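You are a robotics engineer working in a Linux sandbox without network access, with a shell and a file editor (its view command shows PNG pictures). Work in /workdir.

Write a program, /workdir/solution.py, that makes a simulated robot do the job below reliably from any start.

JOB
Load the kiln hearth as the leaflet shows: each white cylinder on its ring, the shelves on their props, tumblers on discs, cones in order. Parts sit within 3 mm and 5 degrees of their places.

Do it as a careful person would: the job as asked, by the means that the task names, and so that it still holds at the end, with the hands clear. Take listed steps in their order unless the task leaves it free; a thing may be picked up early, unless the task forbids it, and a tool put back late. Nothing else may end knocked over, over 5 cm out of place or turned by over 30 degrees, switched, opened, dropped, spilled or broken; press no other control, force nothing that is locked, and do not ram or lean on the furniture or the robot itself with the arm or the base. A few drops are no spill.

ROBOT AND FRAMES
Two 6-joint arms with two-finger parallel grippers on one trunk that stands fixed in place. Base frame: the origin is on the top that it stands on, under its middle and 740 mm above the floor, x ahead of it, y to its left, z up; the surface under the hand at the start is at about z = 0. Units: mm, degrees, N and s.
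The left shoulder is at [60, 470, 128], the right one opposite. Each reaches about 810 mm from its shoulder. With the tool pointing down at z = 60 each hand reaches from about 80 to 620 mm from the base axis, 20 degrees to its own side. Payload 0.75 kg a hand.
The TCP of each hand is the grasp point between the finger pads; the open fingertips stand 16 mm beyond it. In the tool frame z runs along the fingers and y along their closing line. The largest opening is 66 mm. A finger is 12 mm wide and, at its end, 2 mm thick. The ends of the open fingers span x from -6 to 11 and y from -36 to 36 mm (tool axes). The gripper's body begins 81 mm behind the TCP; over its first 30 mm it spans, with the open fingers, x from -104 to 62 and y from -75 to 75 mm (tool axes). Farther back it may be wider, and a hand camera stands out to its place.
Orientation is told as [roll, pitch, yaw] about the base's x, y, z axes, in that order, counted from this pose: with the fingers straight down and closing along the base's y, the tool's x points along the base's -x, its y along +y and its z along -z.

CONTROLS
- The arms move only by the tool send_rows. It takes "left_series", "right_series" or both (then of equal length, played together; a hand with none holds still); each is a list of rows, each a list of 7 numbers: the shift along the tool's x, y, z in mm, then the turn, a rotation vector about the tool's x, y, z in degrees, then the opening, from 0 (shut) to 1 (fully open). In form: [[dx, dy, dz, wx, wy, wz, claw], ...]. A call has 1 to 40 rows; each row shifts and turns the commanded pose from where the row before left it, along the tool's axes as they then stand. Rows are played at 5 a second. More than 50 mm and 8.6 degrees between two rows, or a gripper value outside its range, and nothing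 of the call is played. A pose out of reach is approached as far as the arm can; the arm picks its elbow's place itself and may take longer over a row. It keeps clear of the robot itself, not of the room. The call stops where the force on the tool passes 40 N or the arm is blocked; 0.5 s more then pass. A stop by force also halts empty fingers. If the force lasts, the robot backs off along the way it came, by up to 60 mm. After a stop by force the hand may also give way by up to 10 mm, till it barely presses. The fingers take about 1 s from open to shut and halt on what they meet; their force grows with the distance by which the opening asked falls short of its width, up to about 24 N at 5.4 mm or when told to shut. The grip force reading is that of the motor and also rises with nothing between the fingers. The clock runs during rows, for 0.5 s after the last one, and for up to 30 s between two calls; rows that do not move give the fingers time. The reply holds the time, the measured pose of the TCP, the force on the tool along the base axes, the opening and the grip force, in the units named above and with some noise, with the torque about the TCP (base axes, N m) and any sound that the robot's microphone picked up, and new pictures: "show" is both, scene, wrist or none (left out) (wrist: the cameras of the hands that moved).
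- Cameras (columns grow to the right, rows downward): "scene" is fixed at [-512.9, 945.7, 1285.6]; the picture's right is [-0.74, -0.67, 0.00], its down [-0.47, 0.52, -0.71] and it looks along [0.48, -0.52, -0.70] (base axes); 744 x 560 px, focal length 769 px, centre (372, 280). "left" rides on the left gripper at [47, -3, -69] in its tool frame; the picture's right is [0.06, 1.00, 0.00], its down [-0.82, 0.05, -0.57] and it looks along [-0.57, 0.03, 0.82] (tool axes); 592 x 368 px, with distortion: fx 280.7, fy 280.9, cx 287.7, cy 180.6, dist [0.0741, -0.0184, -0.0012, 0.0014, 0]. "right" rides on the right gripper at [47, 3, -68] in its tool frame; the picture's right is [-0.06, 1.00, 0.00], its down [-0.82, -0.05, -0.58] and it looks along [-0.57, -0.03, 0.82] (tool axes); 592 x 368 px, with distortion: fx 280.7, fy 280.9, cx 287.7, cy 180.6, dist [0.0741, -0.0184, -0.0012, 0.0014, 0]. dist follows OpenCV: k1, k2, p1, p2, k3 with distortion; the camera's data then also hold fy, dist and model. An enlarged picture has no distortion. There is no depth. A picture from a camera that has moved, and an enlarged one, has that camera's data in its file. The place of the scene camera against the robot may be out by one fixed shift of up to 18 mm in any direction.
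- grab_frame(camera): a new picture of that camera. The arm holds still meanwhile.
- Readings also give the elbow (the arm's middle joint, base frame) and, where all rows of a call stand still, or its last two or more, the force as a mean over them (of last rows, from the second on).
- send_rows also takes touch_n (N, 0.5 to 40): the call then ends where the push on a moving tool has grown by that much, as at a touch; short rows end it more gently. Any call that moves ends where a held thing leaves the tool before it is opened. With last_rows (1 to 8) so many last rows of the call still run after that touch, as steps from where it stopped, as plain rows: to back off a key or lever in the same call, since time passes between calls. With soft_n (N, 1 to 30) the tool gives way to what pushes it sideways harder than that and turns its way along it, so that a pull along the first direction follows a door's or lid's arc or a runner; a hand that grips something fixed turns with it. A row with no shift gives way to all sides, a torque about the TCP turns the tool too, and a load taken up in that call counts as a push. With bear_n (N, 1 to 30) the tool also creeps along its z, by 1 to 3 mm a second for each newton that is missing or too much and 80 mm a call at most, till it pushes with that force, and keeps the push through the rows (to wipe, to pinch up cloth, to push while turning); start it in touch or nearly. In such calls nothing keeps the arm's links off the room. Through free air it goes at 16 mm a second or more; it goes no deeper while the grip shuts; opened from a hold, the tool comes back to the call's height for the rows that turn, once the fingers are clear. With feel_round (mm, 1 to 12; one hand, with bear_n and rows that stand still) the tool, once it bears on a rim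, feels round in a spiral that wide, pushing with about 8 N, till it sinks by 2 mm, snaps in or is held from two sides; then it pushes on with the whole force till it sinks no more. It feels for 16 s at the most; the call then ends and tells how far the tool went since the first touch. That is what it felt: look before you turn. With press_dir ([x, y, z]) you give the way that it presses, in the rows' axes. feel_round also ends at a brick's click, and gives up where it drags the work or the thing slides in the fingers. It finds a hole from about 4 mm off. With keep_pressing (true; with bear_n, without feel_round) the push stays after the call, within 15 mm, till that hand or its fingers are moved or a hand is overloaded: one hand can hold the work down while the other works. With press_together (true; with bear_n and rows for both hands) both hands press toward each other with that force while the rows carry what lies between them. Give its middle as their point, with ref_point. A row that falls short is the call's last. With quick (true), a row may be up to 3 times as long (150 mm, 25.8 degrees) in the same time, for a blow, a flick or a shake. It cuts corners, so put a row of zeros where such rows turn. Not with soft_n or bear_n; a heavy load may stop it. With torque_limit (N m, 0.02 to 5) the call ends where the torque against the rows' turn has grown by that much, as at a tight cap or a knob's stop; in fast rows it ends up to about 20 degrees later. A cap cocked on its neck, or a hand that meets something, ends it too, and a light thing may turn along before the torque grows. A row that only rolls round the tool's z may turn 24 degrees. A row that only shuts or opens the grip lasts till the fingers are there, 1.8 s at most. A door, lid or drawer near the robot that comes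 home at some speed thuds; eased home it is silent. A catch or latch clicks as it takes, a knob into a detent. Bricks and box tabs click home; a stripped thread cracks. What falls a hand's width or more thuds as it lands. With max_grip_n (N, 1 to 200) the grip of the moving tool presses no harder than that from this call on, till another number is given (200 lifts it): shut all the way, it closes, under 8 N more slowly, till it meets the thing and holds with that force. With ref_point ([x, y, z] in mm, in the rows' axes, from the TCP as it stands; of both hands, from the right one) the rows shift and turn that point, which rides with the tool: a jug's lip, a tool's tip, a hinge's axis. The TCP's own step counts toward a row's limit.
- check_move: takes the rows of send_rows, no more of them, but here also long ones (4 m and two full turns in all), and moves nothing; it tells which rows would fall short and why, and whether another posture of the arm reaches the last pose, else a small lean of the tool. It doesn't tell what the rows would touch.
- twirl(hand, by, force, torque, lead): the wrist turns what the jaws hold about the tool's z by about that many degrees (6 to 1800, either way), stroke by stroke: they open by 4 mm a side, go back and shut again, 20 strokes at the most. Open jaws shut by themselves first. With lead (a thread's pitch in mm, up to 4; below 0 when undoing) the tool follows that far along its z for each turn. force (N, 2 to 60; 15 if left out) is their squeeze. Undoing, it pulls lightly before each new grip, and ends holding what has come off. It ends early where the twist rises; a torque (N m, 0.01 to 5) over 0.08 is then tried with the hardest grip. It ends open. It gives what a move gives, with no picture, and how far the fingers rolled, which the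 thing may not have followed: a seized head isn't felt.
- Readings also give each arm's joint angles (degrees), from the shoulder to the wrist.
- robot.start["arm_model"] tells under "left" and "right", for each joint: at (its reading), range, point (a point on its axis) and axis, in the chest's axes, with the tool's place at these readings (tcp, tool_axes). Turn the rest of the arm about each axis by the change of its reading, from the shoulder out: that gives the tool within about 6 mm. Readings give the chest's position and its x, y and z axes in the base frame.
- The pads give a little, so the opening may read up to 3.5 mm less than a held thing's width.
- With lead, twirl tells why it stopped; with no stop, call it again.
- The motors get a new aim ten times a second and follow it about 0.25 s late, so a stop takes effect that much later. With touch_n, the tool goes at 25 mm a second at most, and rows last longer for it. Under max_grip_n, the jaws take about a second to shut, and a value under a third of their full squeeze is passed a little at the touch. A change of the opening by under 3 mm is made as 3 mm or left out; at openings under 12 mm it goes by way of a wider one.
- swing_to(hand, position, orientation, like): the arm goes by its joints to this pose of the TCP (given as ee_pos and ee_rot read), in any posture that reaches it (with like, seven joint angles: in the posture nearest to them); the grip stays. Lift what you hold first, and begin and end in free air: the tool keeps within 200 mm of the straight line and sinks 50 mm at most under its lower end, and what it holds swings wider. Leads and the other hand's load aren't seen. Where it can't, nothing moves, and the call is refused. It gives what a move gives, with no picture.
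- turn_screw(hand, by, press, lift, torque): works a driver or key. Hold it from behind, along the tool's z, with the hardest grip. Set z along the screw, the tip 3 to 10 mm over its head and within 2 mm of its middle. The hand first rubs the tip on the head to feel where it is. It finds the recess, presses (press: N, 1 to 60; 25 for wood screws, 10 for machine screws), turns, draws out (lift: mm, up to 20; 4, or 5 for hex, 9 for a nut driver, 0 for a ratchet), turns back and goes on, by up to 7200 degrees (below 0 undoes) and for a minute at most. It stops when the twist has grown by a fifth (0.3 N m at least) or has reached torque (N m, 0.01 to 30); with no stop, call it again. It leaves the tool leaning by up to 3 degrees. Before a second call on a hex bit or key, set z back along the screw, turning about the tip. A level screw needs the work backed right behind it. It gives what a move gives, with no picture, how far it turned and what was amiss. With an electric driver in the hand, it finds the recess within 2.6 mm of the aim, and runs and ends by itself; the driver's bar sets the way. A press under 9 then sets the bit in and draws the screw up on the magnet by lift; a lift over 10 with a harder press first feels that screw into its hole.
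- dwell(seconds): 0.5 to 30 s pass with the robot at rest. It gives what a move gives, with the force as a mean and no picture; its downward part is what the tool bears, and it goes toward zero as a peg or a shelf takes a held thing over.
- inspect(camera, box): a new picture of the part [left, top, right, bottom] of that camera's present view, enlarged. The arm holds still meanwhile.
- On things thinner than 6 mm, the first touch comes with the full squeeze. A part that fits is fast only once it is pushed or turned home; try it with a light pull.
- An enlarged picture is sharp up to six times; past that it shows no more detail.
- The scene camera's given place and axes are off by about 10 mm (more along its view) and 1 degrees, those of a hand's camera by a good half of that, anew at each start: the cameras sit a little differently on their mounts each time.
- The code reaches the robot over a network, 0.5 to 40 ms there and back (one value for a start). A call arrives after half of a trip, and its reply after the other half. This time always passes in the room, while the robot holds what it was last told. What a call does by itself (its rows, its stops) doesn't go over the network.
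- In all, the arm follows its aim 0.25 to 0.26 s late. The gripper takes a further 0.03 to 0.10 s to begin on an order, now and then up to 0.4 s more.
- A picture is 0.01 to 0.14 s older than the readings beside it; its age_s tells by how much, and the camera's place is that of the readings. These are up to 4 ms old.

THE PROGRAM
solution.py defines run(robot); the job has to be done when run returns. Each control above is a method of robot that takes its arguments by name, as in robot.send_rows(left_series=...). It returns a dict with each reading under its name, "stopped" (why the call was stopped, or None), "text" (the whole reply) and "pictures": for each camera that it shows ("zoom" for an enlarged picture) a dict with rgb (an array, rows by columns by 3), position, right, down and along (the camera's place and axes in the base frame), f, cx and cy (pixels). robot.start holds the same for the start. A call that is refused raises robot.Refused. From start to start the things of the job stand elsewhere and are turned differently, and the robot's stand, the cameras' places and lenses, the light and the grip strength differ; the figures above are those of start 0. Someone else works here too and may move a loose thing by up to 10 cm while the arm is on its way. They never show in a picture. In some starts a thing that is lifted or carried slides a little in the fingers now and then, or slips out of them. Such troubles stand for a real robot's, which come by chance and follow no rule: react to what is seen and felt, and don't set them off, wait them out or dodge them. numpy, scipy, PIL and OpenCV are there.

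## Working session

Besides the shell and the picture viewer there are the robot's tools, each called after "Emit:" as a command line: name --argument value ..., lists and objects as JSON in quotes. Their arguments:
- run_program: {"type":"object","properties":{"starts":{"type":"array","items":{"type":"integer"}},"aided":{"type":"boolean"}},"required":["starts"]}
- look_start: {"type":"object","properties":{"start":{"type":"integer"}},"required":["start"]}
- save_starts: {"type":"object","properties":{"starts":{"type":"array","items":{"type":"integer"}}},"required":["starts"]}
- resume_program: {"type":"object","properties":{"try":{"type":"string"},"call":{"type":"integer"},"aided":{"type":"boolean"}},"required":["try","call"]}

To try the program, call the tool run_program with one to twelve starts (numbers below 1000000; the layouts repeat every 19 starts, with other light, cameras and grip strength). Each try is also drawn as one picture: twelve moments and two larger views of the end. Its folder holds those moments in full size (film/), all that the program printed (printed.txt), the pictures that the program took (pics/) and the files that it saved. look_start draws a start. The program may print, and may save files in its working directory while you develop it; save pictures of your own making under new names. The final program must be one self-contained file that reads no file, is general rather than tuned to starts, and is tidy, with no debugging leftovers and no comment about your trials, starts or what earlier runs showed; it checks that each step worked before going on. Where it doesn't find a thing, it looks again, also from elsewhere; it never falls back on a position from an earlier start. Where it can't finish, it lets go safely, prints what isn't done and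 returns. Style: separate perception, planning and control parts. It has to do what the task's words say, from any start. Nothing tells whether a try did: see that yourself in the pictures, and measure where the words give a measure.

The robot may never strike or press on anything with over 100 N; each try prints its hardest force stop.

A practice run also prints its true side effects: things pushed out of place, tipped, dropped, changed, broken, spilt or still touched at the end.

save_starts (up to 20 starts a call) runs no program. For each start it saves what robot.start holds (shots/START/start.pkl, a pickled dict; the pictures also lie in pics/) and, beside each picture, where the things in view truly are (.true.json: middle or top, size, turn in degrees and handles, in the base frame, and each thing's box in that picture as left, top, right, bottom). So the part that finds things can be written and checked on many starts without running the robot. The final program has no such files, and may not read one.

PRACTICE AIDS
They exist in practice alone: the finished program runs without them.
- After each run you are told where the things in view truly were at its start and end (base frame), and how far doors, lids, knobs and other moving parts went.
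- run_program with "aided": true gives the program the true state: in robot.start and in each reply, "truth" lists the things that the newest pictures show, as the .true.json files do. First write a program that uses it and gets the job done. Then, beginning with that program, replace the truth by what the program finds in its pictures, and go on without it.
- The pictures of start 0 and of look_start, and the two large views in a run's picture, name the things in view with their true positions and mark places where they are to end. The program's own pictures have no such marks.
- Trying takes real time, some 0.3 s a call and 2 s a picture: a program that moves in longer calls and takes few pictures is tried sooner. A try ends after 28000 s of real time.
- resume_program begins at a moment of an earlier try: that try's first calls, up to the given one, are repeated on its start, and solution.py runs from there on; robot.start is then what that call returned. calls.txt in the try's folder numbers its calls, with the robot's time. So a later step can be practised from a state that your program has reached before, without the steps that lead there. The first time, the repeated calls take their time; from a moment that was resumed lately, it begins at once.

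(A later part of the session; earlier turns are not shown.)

```bash
cd /workdir && wc -l src/*.py dev/*.py && cat src/a_geometry.py
```

```text
   298 src/a_geometry.py
   147 src/b1_robot.py
   191 src/b2_things.py
   262 src/c_vision.py
   162 src/d1_calibration.py
   294 src/d2_finder.py
   103 src/e1_routes.py
   256 src/e2_grasps.py
   111 src/f1_arm.py
    64 src/g1_cell.py
    21 dev/f1.py
    18 dev/f2.py
    13 dev/f3.py
   100 dev/kin.py
    43 dev/lib.py
    53 dev/m1.py
    36 dev/m2.py
    48 dev/m3.py
    27 dev/m4.py
    16 dev/mont.py
    23 dev/p1.py
     9 dev/plot.py
    21 dev/rec.py
    10 dev/t1.py
    45 dev/t2.py
    23 dev/t3.py
    39 dev/t4.py
     8 dev/truth.py
  2441 total
"""Load the kiln hearth as the leaflet shows.

Sections: geometry, models of the things and of the robot, perception, planning, control, the job.
Lengths are in mm and angles in degrees. A pose is a 4 x 4 matrix; a twist is a shift followed by a
rotation vector, both along the base axes.
"""
import itertools
from dataclasses import dataclass, field
from functools import cached_property

import cv2
import numpy as np
from scipy.cluster.hierarchy import fcluster, linkage
from scipy.optimize import least_squares
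from scipy.spatial import ConvexHull
from scipy.spatial.transform import Rotation

# ======================================================================================================
# Geometry
# ======================================================================================================

X, Y, Z = np.eye(3)
NEXT, PREVIOUS = np.array([[1, 2, 0], [2, 0, 1]])


def unit(v):
    v = np.asarray(v, float)
    return v / np.maximum(np.sqrt(dot(v, v)), 1e-12)[..., None]


def cross(a, b):
    return a.take(NEXT, -1) * b.take(PREVIOUS, -1) - a.take(PREVIOUS, -1) * b.take(NEXT, -1)


def dot(a, b):
    return np.einsum("...i,...i->...", a, b)


def turn(rotation_vector):
    return cv2.Rodrigues(np.radians(np.asarray(rotation_vector, float)))[0]


def turn_vector(matrix):
    return Rotation.from_matrix(matrix).as_rotvec(degrees=True)


def angle_between(a, b):
    return np.degrees(np.arccos(np.clip(dot(unit(a), unit(b)), -1, 1)))


def make_pose(rotation=np.eye(3), position=(0, 0, 0)):
    pose = np.eye(4)
    pose[:3, :3], pose[:3, 3] = rotation, position
    return pose


def flat_pose(x, y, z, yaw=0.0):
    return make_pose(turn(Z * yaw), (x, y, z))


def yaw_of(pose):
    return np.degrees(np.arctan2(pose[1, 0] - pose[0, 1], pose[0, 0] + pose[1, 1]))


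def inverse(pose):
    return make_pose(pose[:3, :3].T, -pose[:3, :3].T @ pose[:3, 3])


def transform(pose, points):
    return points @ pose[:3, :3].T + pose[:3, 3]


def transform_each(poses, points):
    return points @ np.swapaxes(poses[:, :3, :3], 1, 2) + poses[:, None, :3, 3]


def shifted(poses, shift):
    poses = poses.copy()
    poses[..., :3, 3] += shift
    return poses


def motion(twist, pivot):
    """The rigid motion that turns about the pivot and shifts it by the twist."""
    rotation = turn(twist[3:])
    return make_pose(rotation, pivot + twist[:3] - rotation @ pivot)


def twist_between(start, end, pivot=None):
    """The twist about the pivot (the start's origin if none) that takes one pose to the other."""
    pivot = start[:3, 3] if pivot is None else pivot
    change = end @ inverse(start)
    return np.concatenate([transform(change, pivot) - pivot, turn_vector(change[:3, :3])])


def blend(start, end, share):
    return motion(twist_between(start, end) * share, start[:3, 3]) @ start


def straight_line(start, end, spacing=8.0):
    steps = int(np.linalg.norm(twist_between(start, end) * [1, 1, 1, 3, 3, 3]) / spacing) + 1
    return np.array([blend(start, end, share) for share in np.linspace(0, 1, steps + 1)])


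def rectangle(size_x, size_y, x=0.0, y=0.0):
    return np.array([[1, -1], [1, 1], [-1, 1], [-1, -1]]) * [size_x / 2, size_y / 2] + [x, y]


def polygon(radius, corners, x=0.0, y=0.0):
    angles = np.arange(corners) * 2 * np.pi / corners
    return np.column_stack([np.cos(angles), np.sin(angles)]) * radius + [x, y]


def at_height(outline, z):
    return np.column_stack([outline, np.full(len(outline), float(z))])


def along(start, end, spacing):
    count = max(2, int(round(np.linalg.norm(end - start) / spacing)))
    return start + np.outer((np.arange(count) + 0.5) / count, end - start)


class Solid:
    """A convex solid, as its corners and its faces' planes."""

    def __init__(self, corners):
        hull = ConvexHull(corners)
        self.corners = np.asarray(corners, float)[hull.vertices]
        self.planes = np.unique(hull.equations.round(5) + 0.0, axis=0)
        self.triangles = np.asarray(corners, float)[hull.simplices]
        self.centre = (self.corners.min(0) + self.corners.max(0)) / 2
        self.radius = np.linalg.norm(self.corners - self.centre, axis=1).max()

    def distance(self, points):
        return (points @ self.planes[:, :3].T + self.planes[:, 3]).max(-1)

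    def blocks(self, points, eye, margin):
        """Which points the solid, grown by the margin, hides from the eye."""
        rays = eye - points
        near = np.linalg.norm(cross(unit(rays), self.centre - points), axis=1) < self.radius + 2 * abs(margin)
        hidden = np.zeros(len(points), bool)
        if near.any():
            outside = points[near] @ self.planes[:, :3].T + self.planes[:, 3] - margin
            rate = rays[near] @ self.planes[:, :3].T
            crossing = -outside / np.where(np.abs(rate) < 1e-9, 1e-9, rate)
            enter = np.where(rate <= -1e-9, crossing, 0).max(1)
            leave = np.where(rate > -1e-9, crossing, 1).min(1)
            hidden[near] = np.maximum(enter, 0) < np.minimum(leave, 1)
        return hidden

    @cached_property
    def surface(self):
        """Points spread over the surface, closer together on small solids."""
        points, spacing = [], max(3.5, self.radius / 6)
        for a, b, c in self.triangles:
            steps = int(np.ceil(max(map(np.linalg.norm, (b - a, c - a, c - b))) / spacing * 2))
            i, j = np.triu_indices(steps + 1)
            points.append(a + np.outer(i / steps, b - a) + np.outer(1 - j / steps, c - a))
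        points = np.vstack(points)
        _, first = np.unique(np.floor(points / spacing), axis=0, return_index=True)
        return np.vstack([self.corners, points[first]])


def block(low, high):
    return Solid(np.array(list(itertools.product(*zip(low, high))), float))


class Shape:
    """A thing's model: convex solids, and samples of the edges that a camera can see on it.

    A sample has a core point, a tangent, the normals of the two faces that meet there, the radius by which
    the edge is rounded, a weight and, where it is known, the direction towards its brighter side.
    """

    def __init__(self, spacing=2.5):
        self.spacing = spacing
        self.solids = []
        self.samples = np.zeros((0, 18))

    def add_edge(self, core, tangent, face_a, face_b, radius=0.0, weight=1.0, bright=(0, 0, 0), side=0):
        columns = [np.broadcast_to(v, core.shape) for v in (core, tangent, face_a, face_b, bright)]
        columns += [np.full((len(core), 1), float(v)) for v in (radius, weight, side)]
        self.samples = np.vstack([self.samples, np.hstack(columns)])
        return self

    def add_prism(self, bottom, top, radii=0.0, weights=(0.5, 1.0, 1.0)):
        """A solid between two outlines; the radii and weights are those of its bottom, side and top edges."""
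        self.solids.append(Solid(np.vstack([bottom, top])))
        axis = unit(cross(top[1] - top[0], top[2] - top[1]))
        walls = unit(cross(np.roll(bottom, -1, 0) - bottom, top - bottom))
        for i, wall in enumerate(walls):
            j = (i + 1) % len(walls)
            edges = ((bottom[i], bottom[j], -axis), (bottom[j], top[j], walls[j]), (top[i], top[j], axis))
            for (start, end, face), radius, weight in zip(edges, np.broadcast_to(radii, 3), weights):
                if weight:
                    inward = (wall + face) / (1 + wall @ face)
                    core = along(start, end, self.spacing) - radius * inward
                    self.add_edge(core, unit(end - start), wall, face, radius, weight)
        return self

    def add_box(self, outline, low, high, radii=0.0, weights=(0.5, 1.0, 1.0)):
        return self.add_prism(at_height(outline, low), at_height(outline, high), radii, weights)

    def circle(self, radius, x, y, z):
        outward = at_height(polygon(1, int(2 * np.pi * radius / self.spacing)), 0)
        return outward * radius + [x, y, z], cross(Z, outward), outward

    def add_cylinder(self, radius, height, foot, lip, wall=0.0):
        """An upright cylinder about the origin with rounded foot and lip; hollow if a wall is given."""
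        outline = polygon(radius, 20)
        self.solids.append(Solid(np.vstack([at_height(outline, -height / 2), at_height(outline, height / 2)])))
        core, tangent, outward = self.circle(radius - foot, 0, 0, foot - height / 2)
        self.add_edge(core, tangent, outward, -Z, foot, 0.7)
        core, tangent, outward = self.circle(radius - lip, 0, 0, height / 2 - lip)
        self.add_edge(core, tangent, outward, Z, lip)
        if wall:
            core, tangent, outward = self.circle(radius - wall + lip, 0, 0, height / 2 - lip)
            self.add_edge(core, tangent, -outward, Z, lip)
        axis = along(Z * (foot - height / 2), Z * (height / 2 - lip), self.spacing)
        for side in (1, -1):
            self.add_edge(axis, Z, np.zeros(3), np.zeros(3), radius, side=side)
        return self

    def add_ring(self, radius, width, x, y, z):
        """A dark ring drawn on a level face."""
        for side in (1, -1):
            core, tangent, outward = self.circle(radius + side * width / 2, x, y, z)
            self.add_edge(core, tangent, Z, Z, bright=side * outward)
        return self

    def add_recess(self, outline, z, weight):
        """The mouth of a recess in a level face."""
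        corners = at_height(outline, z)
        for start, end in zip(corners, np.roll(corners, -1, 0)):
            tangent = unit(end - start)
            self.add_edge(along(start, end, self.spacing), tangent, Z, Z, 0, weight, cross(tangent, Z))
        return self

    @cached_property
    def corners(self):
        return np.vstack([solid.corners for solid in self.solids])

    @cached_property
    def bounds(self):
        """The centre and radius of a ball that holds the shape."""
        centre = (self.corners.min(0) + self.corners.max(0)) / 2
        return centre, np.linalg.norm(self.corners - centre, axis=1).max()

    def thinned(self, count):
        """The same shape with at most so many edge samples."""
        thin = Shape(self.spacing)
        thin.solids = self.solids
        thin.samples = self.samples[np.unique(np.linspace(0, len(self.samples) - 1, count).astype(int))]
        return thin

    def edges_seen_from(self, eye):
        """The samples as seen from an eye in the shape's frame, and which of them face it."""
        core, tangent, face_a, face_b, bright = (self.samples[:, i:i + 3] for i in range(0, 15, 3))
        radius, weight, side = self.samples[:, 15:].T
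        sight = unit(eye[..., None, :] - core)
        a, b = dot(face_a, sight), dot(face_b, sight)
        across = unit(cross(np.broadcast_to(tangent, sight.shape), sight))
        middle = unit(face_a + face_b)
        outward = across * np.where(side != 0, side, np.sign(dot(across, middle)))[..., None]
        outline = (a * b < 0) | (side != 0)
        crease = (a > 0.03) & (b > 0.03)
        points = core + radius[:, None] * np.where(outline[..., None], outward, unit(middle + 0.5 * outward))
        weight = weight * np.where(outline, 1.0, np.where(radius > 0.7, 0.3, 1.0) * crease)
        return points, tangent, outward * outline[..., None], bright, weight


@dataclass(eq=False)
class Body:
    """A shape at a pose."""
    shape: Shape
    pose: np.ndarray

    @property
    def position(self):
        return self.pose[:3, 3]

    @property
    def corners(self):
        return transform(self.pose, self.shape.corners)

    def hides(self, points, eye, margin):
        centre, radius = self.shape.bounds
        centre, middle = transform(self.pose, centre), points.mean(0) if len(points) else eye
        nearest = eye + (middle - eye) * np.clip((centre - eye) @ (middle - eye) / (dot(middle - eye, middle - eye) + 1), 0, 1)
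        if np.linalg.norm(centre - nearest) > radius + np.abs(points - middle).max(initial=0) * 1.8 + 2 * abs(margin):
            return np.zeros(len(points), bool)
        local = inverse(self.pose)
        points, eye = transform(local, points), transform(local, eye)
        return np.any([solid.blocks(points, eye, margin) for solid in self.shape.solids], axis=0)

    def distance(self, points):
        points = transform(inverse(self.pose), points)
        return np.min([solid.distance(points) for solid in self.shape.solids], axis=0)
```

```bash
cd /workdir && cat src/b1_robot.py src/b2_things.py
```

```text
# ======================================================================================================
# Models: the robot
# ======================================================================================================

SIDES = {"left": 1, "right": -1}
WIDEST = 66.0          # the gripper's largest opening
FINGERTIP = 16.0       # how far the fingertips stand beyond the TCP
WRIST = 200.0          # from the wrist's centre to the TCP
UPPER_ARM, FOREARM, ELBOW_CRANK = np.hypot(60, 300), 300.0, np.degrees(np.arctan2(60, 300))
JOINT_STEPS = np.array([[0, 0, 0], [0, 0, 0], [60, 0, 300], [200, 0, 0], [100, 0, 0], [105, 0, 0]], float)
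JOINT_AXES = (2, 1, 1, 0, 1, 0)
FLANGE = make_pose(turn(Y * 90), X * 95)
USABLE_JOINTS = np.array([[-110, -85, 26, -115, 14, -165], [73, 64, 165, 115, 118, 165]], float)
PARKED = np.array([-20, -25, 95, 0, 100, 0], float)


def shoulder(side):
    return np.array([60.0, 470.0 * side, 128.0])


def axis_turns(axis, angles):
    """Poses that turn about a coordinate axis."""
    i, j = (axis + 1) % 3, (axis + 2) % 3
    poses = np.tile(np.eye(4), (*np.shape(angles), 1, 1))
    poses[..., i, i] = poses[..., j, j] = np.cos(np.radians(angles))
    poses[..., j, i] = np.sin(np.radians(angles))
    poses[..., i, j] = -poses[..., j, i]
    return poses


def joint_signs(side):
    return np.array([-side, 1, 1, -side, 1, -side])


def link_frames(side, joints):
    """The poses of the six links and of the tool, for one or many rows of joint angles."""
    angles = joints * joint_signs(side) - [0, 0, 90, 0, 0, 0]
    frames = [make_pose(position=shoulder(side))]
    for index, (axis, step) in enumerate(zip(JOINT_AXES, JOINT_STEPS)):
        link = axis_turns(axis, angles[..., index])
        link[..., :3, 3] = step
        frames.append(frames[-1] @ link)
    return np.stack([*frames[1:], frames[-1] @ FLANGE], axis=-3)


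def solve_joints(side, tools):
    """The joint angles, elbow up and wrist bent down, for one or many tool poses; NaN where out of reach."""
    x, y, z = np.moveaxis(tools[..., :3, 3] - WRIST * tools[..., :3, 2] - shoulder(side), -1, 0)
    cosine = (x * x + y * y + z * z - UPPER_ARM ** 2 - FOREARM ** 2) / (2 * UPPER_ARM * FOREARM)
    bend = np.arccos(np.where(np.abs(cosine) < 1, cosine, np.nan))
    lean = np.arctan2(np.hypot(x, y), z) - np.arctan2(FOREARM * np.sin(bend), UPPER_ARM + FOREARM * cosine)
    waist, lean, bend = np.degrees([np.arctan2(y, x), lean, bend])
    forearm = axis_turns(2, waist) @ axis_turns(1, lean + bend - 90)
    wrist = np.swapaxes(forearm[..., :3, :3], -1, -2) @ tools[..., :3, :3] @ FLANGE[:3, :3].T
    twist, pitch, roll = np.degrees([np.arctan2(wrist[..., 1, 0], -wrist[..., 2, 0]),
                                     np.arccos(np.clip(wrist[..., 0, 0], -1, 1)),
                                     np.arctan2(wrist[..., 0, 1], wrist[..., 0, 2])])
    return np.stack([waist, lean - ELBOW_CRANK, bend + ELBOW_CRANK, twist, pitch, roll], -1) * joint_signs(side)


def joint_room(joints):
    """The least angle that any joint has left within its usable range; negative outside of it."""
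    room = np.minimum(joints - USABLE_JOINTS[0], USABLE_JOINTS[1] - joints).min(-1)
    return np.nan_to_num(room, nan=-90.0)


class ArmModel:
    """Where an arm's tool and camera truly are, given the angles that its motors read.

    The errors are: six joint offsets, six joint sags, the base's twist and the camera mount's twist.
    """

    SPREAD = np.array([3] * 6 + [0.01, 0.5, 0.5, 0.5, 0.5, 0.01] + [4, 4, 3, 0.5, 0.5, 0.5] + [5] * 3 + [0.7] * 3)

    def __init__(self, side, mount, errors=np.zeros(24)):
        self.side, self.given_mount, self.errors = side, mount, errors
        self.base = motion(errors[12:18], shoulder(side) * [1, 1, 0])
        self.mount = mount @ motion(errors[18:], np.zeros(3))

    def offsets(self, joints):
        frames = link_frames(self.side, joints)
        axes = np.stack([frames[..., i, :3, axis] for i, axis in enumerate(JOINT_AXES)], -2)
        weight = frames[..., 6:, :3, 3] - 110 * frames[..., 6:, :3, 2]
        levers = cross(weight - frames[..., :6, :3, 3], -Z)
        return self.errors[:6] + self.errors[6:12] * dot(axes, levers) * joint_signs(self.side) / 400

    def frames(self, joints):
        return self.base @ link_frames(self.side, joints + self.offsets(joints))

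    def tool(self, joints):
        return self.frames(joints)[..., 6, :, :]

    def camera(self, joints):
        return self.tool(joints) @ self.mount

    def rough_joints(self, tools):
        return solve_joints(self.side, inverse(self.base) @ tools) - self.errors[:6]

    def joints(self, tools):
        true = solve_joints(self.side, inverse(self.base) @ tools)
        return true - self.offsets(true - self.offsets(true))


def solids_shape(*solids):
    shape = Shape()
    shape.solids = list(solids)
    return shape


def finger_section(z, x_from, x_to, inner, outer):
    return [[x, y, z] for x in (x_from, x_to) for y in (inner, outer)]


FINGER = solids_shape(
    Solid(finger_section(16, -3, 6, 0, 2.5) + finger_section(-8, -14, 17, 1, 13)),
    Solid(finger_section(-8, -14, 17, 1, 13) + finger_section(-50, -34, 38, 3, 31)),
    block((-36, -8, -81), (40, 31, -50)))
OTHER_FINGER = solids_shape(*(Solid(solid.corners * [1, -1, 1]) for solid in FINGER.solids))
PALM = solids_shape(block((-42, -76, -112), (42, 76, -80)), block((38, -16, -92), (66, 16, -60)),
                    block((-106, -26, -158), (-40, 26, -100)), block((-45, -32, -170), (30, 32, -110)))
LINKS = {1: solids_shape(block((-24, -36, 110), (24, 36, 325)), block((0, -48, 272), (88, 48, 328))),
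         2: solids_shape(block((-25, -48, -24), (70, 48, 24)), block((70, -24, -20), (205, 24, 20))),
         3: solids_shape(block((-5, -40, -26), (125, 40, 26))),
         4: solids_shape(block((-20, -36, -30), (75, 36, 62)))}
PEDESTAL = solids_shape(Solid(np.vstack([at_height(polygon(112, 16), z) for z in (0, 22)])),
                        Solid(np.vstack([at_height(polygon(78, 16), z) for z in (0, 82)])),
                        Solid(np.vstack([at_height(polygon(60, 12), z) for z in (0, 170)])),
                        block((-200, -55, 0), (0, 55, 72)))
MAST = solids_shape(Solid(np.vstack([at_height(polygon(48, 16), z) for z in (0, 40)])),
                    Solid(np.vstack([at_height(polygon(38, 12), z) for z in (0, 110)])),
                    Solid(np.vstack([at_height(polygon(26, 8), 80), at_height(polygon(26, 8, -160), 520)])),
                    block((-190, -70, 500), (-40, 70, 780)))
STAND = [Body(PEDESTAL, make_pose(position=shoulder(side) * [1, 1, 0])) for side in SIDES.values()]
STAND.append(Body(MAST, np.eye(4)))


def finger_bodies(tool, opening):
    return [Body(FINGER, tool @ make_pose(position=Y * opening / 2)),
            Body(OTHER_FINGER, tool @ make_pose(position=-Y * opening / 2))]


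def arm_bodies(frames, opening):
    """An arm's links, palm and fingers."""
    links = [Body(shape, frames[..., index, :, :]) for index, shape in LINKS.items()]
    return [*links, Body(PALM, frames[..., 6, :, :]), *finger_bodies(frames[..., 6, :, :], opening)]


# ======================================================================================================
# Models: the things of the job, and the leaflet's plan
# ======================================================================================================

HEARTH_TOP, POCKET_FLOOR = 46.0, 41.0
RINGS = {"wide": (31, 43, 0), "narrow": (21, -43, 40), "medium": (26, -43, -34)}
POCKETS = [(x, y) for x in (43, -43) for y in (94, -94)]
BOARD_TOP, SLAT_TOP = 9.0, 17.0
SOCKETS, SOCKET_DEPTH = (34, 0, -34), 8.0
CONE_RADII = (10.4, 3.95)


def hearth_shape():
    """The hearth; its x points to the rear, its origin lies on the table under the plate's middle."""
    shape = Shape(3.0).add_box(rectangle(176, 250), 26, HEARTH_TOP, 0, (0, 1, 1))
    for radius, x, y in RINGS.values():
        shape.add_ring(radius, 1.8, x, y, HEARTH_TOP)
    for x, y in POCKETS:
        shape.add_recess(rectangle(58.5, 30.4, x, y), HEARTH_TOP, 0.5)
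    shape.solids += [block((-90, -127, 0), (90, 127, 26)), block((-120, -50, 5), (-90, 50, 22))]
    return shape


def plaque_shape():
    shape = Shape(2.0).add_box(rectangle(30, 100), -7, 7)
    for y in SOCKETS:
        shape.add_recess(polygon(12.45, 3, 0, y), 7, 1.0)
    return shape


def tile_shape():
    shape = Shape(2.0).add_box(rectangle(34, 36), -35, -31, 0.7, (0.3, 0.3, 1))
    shape.add_box(rectangle(6.5, 36), -31, -14.5, 0.7, (0, 0.3, 0))
    return shape.add_box(rectangle(7, 36), -14.5, 15, 0.7)


def shelf_shape():
    shape = Shape(4.0).add_box(rectangle(58, 226), -5, 5)
    shape.samples[np.abs(shape.samples[:, 3]) > 0.5, 16] *= 3   # the short edges alone fix it lengthwise
    return shape


def cone_shape():
    base, top = (at_height(polygon(radius, 3), z) for radius, z in zip(CONE_RADII, (-30, 30)))
    return Shape(2.0).add_prism(base, top, 0, (0.7, 1, 1))


def board_shape(with_rack):
    shape = Shape(5.0).add_box(rectangle(290, 260), 0, BOARD_TOP, 0.8, (0.3, 0, 1))
    if with_rack:
        shape.add_box(rectangle(34, 124, -116, -60), BOARD_TOP, 17, 0, (0.3, 0, 1))
    else:
        for y in (80, -80):
            shape.add_box(rectangle(160, 12, 58, y), BOARD_TOP, SLAT_TOP, 0, (0, 0, 0.3))
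    return shape


def leaflet_shape():
    """The leaflet on its stand; the origin is the middle of its lower edge."""
    side = np.array([[0, 0, 0], [188, 0, 0], [166, 0, 252]], float)
    shape = solids_shape(Solid(np.vstack([side + Y * 210, side - Y * 210])))
    corners = [side[0] + Y * 210, side[0] - Y * 210, side[2] - Y * 210, side[2] + Y * 210]
    face = unit(cross(corners[1] - corners[0], corners[2] - corners[1]))
    for start, end in zip(corners, corners[1:] + corners[:1]):
        tangent = unit(end - start)
        shape.add_edge(along(start, end, 6.0), tangent, face, face, bright=cross(face, tangent))
    return shape


HEARTH = hearth_shape()
BOARDS = {1: board_shape(False), -1: board_shape(True)}
LEAFLET = leaflet_shape()
TABLETOP = Shape(8.0).add_box(rectangle(800, 1400), -30, 0, 0, (0, 0, 1))
WALLS = solids_shape(block((400, -900, 0), (600, 900, 1200)), block((-600, -900, 0), (600, -700, 1200)))
GROUND = Body(solids_shape(block((-2000, -2000, -100), (2000, 2000, 0))), np.eye(4))


@dataclass(eq=False)
class Kind:
    """A kind of part, in the frame in which it is loaded: z up, x to the hearth's rear."""
    name: str
    shape: Shape
    tint: tuple            # log(red / green) and log(blue / green), less those of the grey table
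    turns: int             # it looks the same after 1 / turns of a turn about its z; 0 for a round part
    rests: tuple = (-Z,)   # the directions that can point down when it lies at rest, the usual one first
    flips: bool = False    # it looks the same upside down
    mottle: float = 0.0    # how far its tint varies from spot to spot

    @cached_property
    def symmetries(self):
        count = self.turns or 24
        spins = [make_pose(turn(Z * 360 * i / count)) for i in range(count)]
        return np.array(spins + [spin @ make_pose(turn(X * 180)) for spin in spins if self.flips])

    @cached_property
    def mass_centre(self):
        grid = np.array(list(itertools.product(*np.linspace(self.shape.corners.min(0), self.shape.corners.max(0), 24).T)))
        return Z * grid[Body(self.shape, np.eye(4)).distance(grid) < 0.01, 2].mean()

    def resting(self, down, x, y, level, yaw):
        """The pose in which it lies on a level with the given direction down."""
        axis = cross(down, -Z) if abs(down[2]) < 0.999 else X
        rotation = turn(Z * yaw) @ turn(unit(axis) * angle_between(down, -Z))
        return make_pose(rotation, (x, y, level + (self.shape.corners @ down).max()))

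    def yaws(self, down, step):
        """The yaws at which it looks different, when it lies with the given direction down."""
        same = sum(angle_between(symmetry[:3, :3] @ down, down) < 1 for symmetry in self.symmetries)
        return np.linspace(0, 360 / same, 1 if same > 6 else int(np.ceil(360 / same / step)), endpoint=False)


def leaning(towards, angle):
    """The direction that points down in a part that leans by the angle."""
    return np.sin(np.radians(angle)) * towards - np.cos(np.radians(angle)) * Z


def cup(name, diameter, height, tint):
    shape = Shape().add_cylinder(diameter / 2, height, 2.0, 1.7, 3.5)
    return Kind(name, shape, tint, 0, (-Z, X, Z))


def cone(name, tint):
    return Kind(name, cone_shape(), tint, 3, (-Z, unit([-60, 0, 3.22]), leaning(-X, 25), leaning(-X, 55)))


WHITE = (0.04, -0.02)
WIDE = cup("wide cylinder", 56, 48, WHITE)
MEDIUM = cup("medium cylinder", 46, 54, WHITE)
NARROW = cup("narrow cylinder", 36, 60, WHITE)
GREEN = cup("green tumbler", 42, 52, (-0.21, -0.15))
BLUE = cup("blue tumbler", 42, 52, (-0.24, 0.34))
PROP = Kind("prop", Shape().add_box(rectangle(54, 26), -37.5, 37.5, (1.6, 0, 1.6)), (0.21, -0.31), 2,
            (-Z, Y, leaning(Y, 22), leaning(X, 16), X), True)
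SHELF = Kind("shelf", shelf_shape(), (0.04, -0.15), 2, (-Z, Z), True, 0.08)
DISC = Kind("disc", Shape().add_cylinder(26, 8, 1.0, 1.0), (0.52, -0.31), 0, flips=True)
PLAQUE = Kind("plaque", plaque_shape(), (0.01, 0.02), 1, (-Z, X, -X, Z))
TILE = Kind("tile", tile_shape(), (0.47, -0.18), 2, (-Z, unit([46, 0, 13.5]), Y))
YELLOW = cone("yellow cone", (0.12, -0.76))
PINK = cone("pink cone", (0.43, 0.11))
PURPLE = cone("purple cone", (0.22, 0.47))
KINDS = [WIDE, MEDIUM, NARROW, GREEN, BLUE, PROP, SHELF, DISC, PLAQUE, TILE, YELLOW, PINK, PURPLE]
COUNTS = {kind: {PROP: 4, SHELF: 2, DISC: 2}.get(kind, 1) for kind in KINDS}


@dataclass(eq=False)
class Part(Body):
    """A body of a kind."""
    kind: Kind = None


def part(kind, pose):
    return Part(kind.shape, pose, kind)


@dataclass(eq=False)
class Slot:
    """A place in the leaflet: its pose in the hearth's frame, and the places that it rests on."""
    name: str
    kind: Kind
    pose: np.ndarray
    bases: tuple = ()
    socketed: bool = False   # it goes into a recess of what it rests on


def leaflet_plan():
    """The places in the order of the leaflet's steps."""
    def slot(name, kind, x, y, level, bases=(), socketed=False):
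        return Slot(name, kind, kind.resting(-Z, x, y, level, 0), tuple(bases), socketed)

    def top(base):
        return transform(base.pose, base.kind.shape.corners)[:, 2].max()

    rows, sides = {"rear": 43, "front": -43}, {"left": 1, "right": -1}
    cups = [slot(kind.name, kind, *RINGS[ring][1:], HEARTH_TOP)
            for ring, kind in (("narrow", NARROW), ("wide", WIDE), ("medium", MEDIUM))]
    props = {(row, side): slot(f"{row} {side} prop", PROP, x, 94 * sides[side], POCKET_FLOOR, socketed=True)
             for side in ("right", "left") for row, x in rows.items()}
    rear, front = (slot(f"{row} shelf", SHELF, x, 0, top(props[row, "left"]), [props[row, side] for side in sides])
                   for row, x in rows.items())
    discs = [slot(f"{side} disc", DISC, 43, 55 * sign, top(rear), [rear]) for side, sign in sides.items()]
    tumblers = [slot(kind.name, kind, *disc.pose[:2, 3], top(disc), [disc]) for kind, disc in zip((GREEN, BLUE), discs)]
    plaque = slot("plaque", PLAQUE, -43, 40, top(front), [front])
    tile = slot("tile", TILE, -43, -65, top(front), [front])
    cones = [slot(kind.name, kind, -43, 40 + y, top(plaque) - SOCKET_DEPTH, [plaque], True)
             for kind, y in zip((YELLOW, PINK, PURPLE), SOCKETS)]
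    return [*cups, *props.values(), rear, front, *discs, *tumblers, plaque, tile, *cones]


PLAN = leaflet_plan()
```

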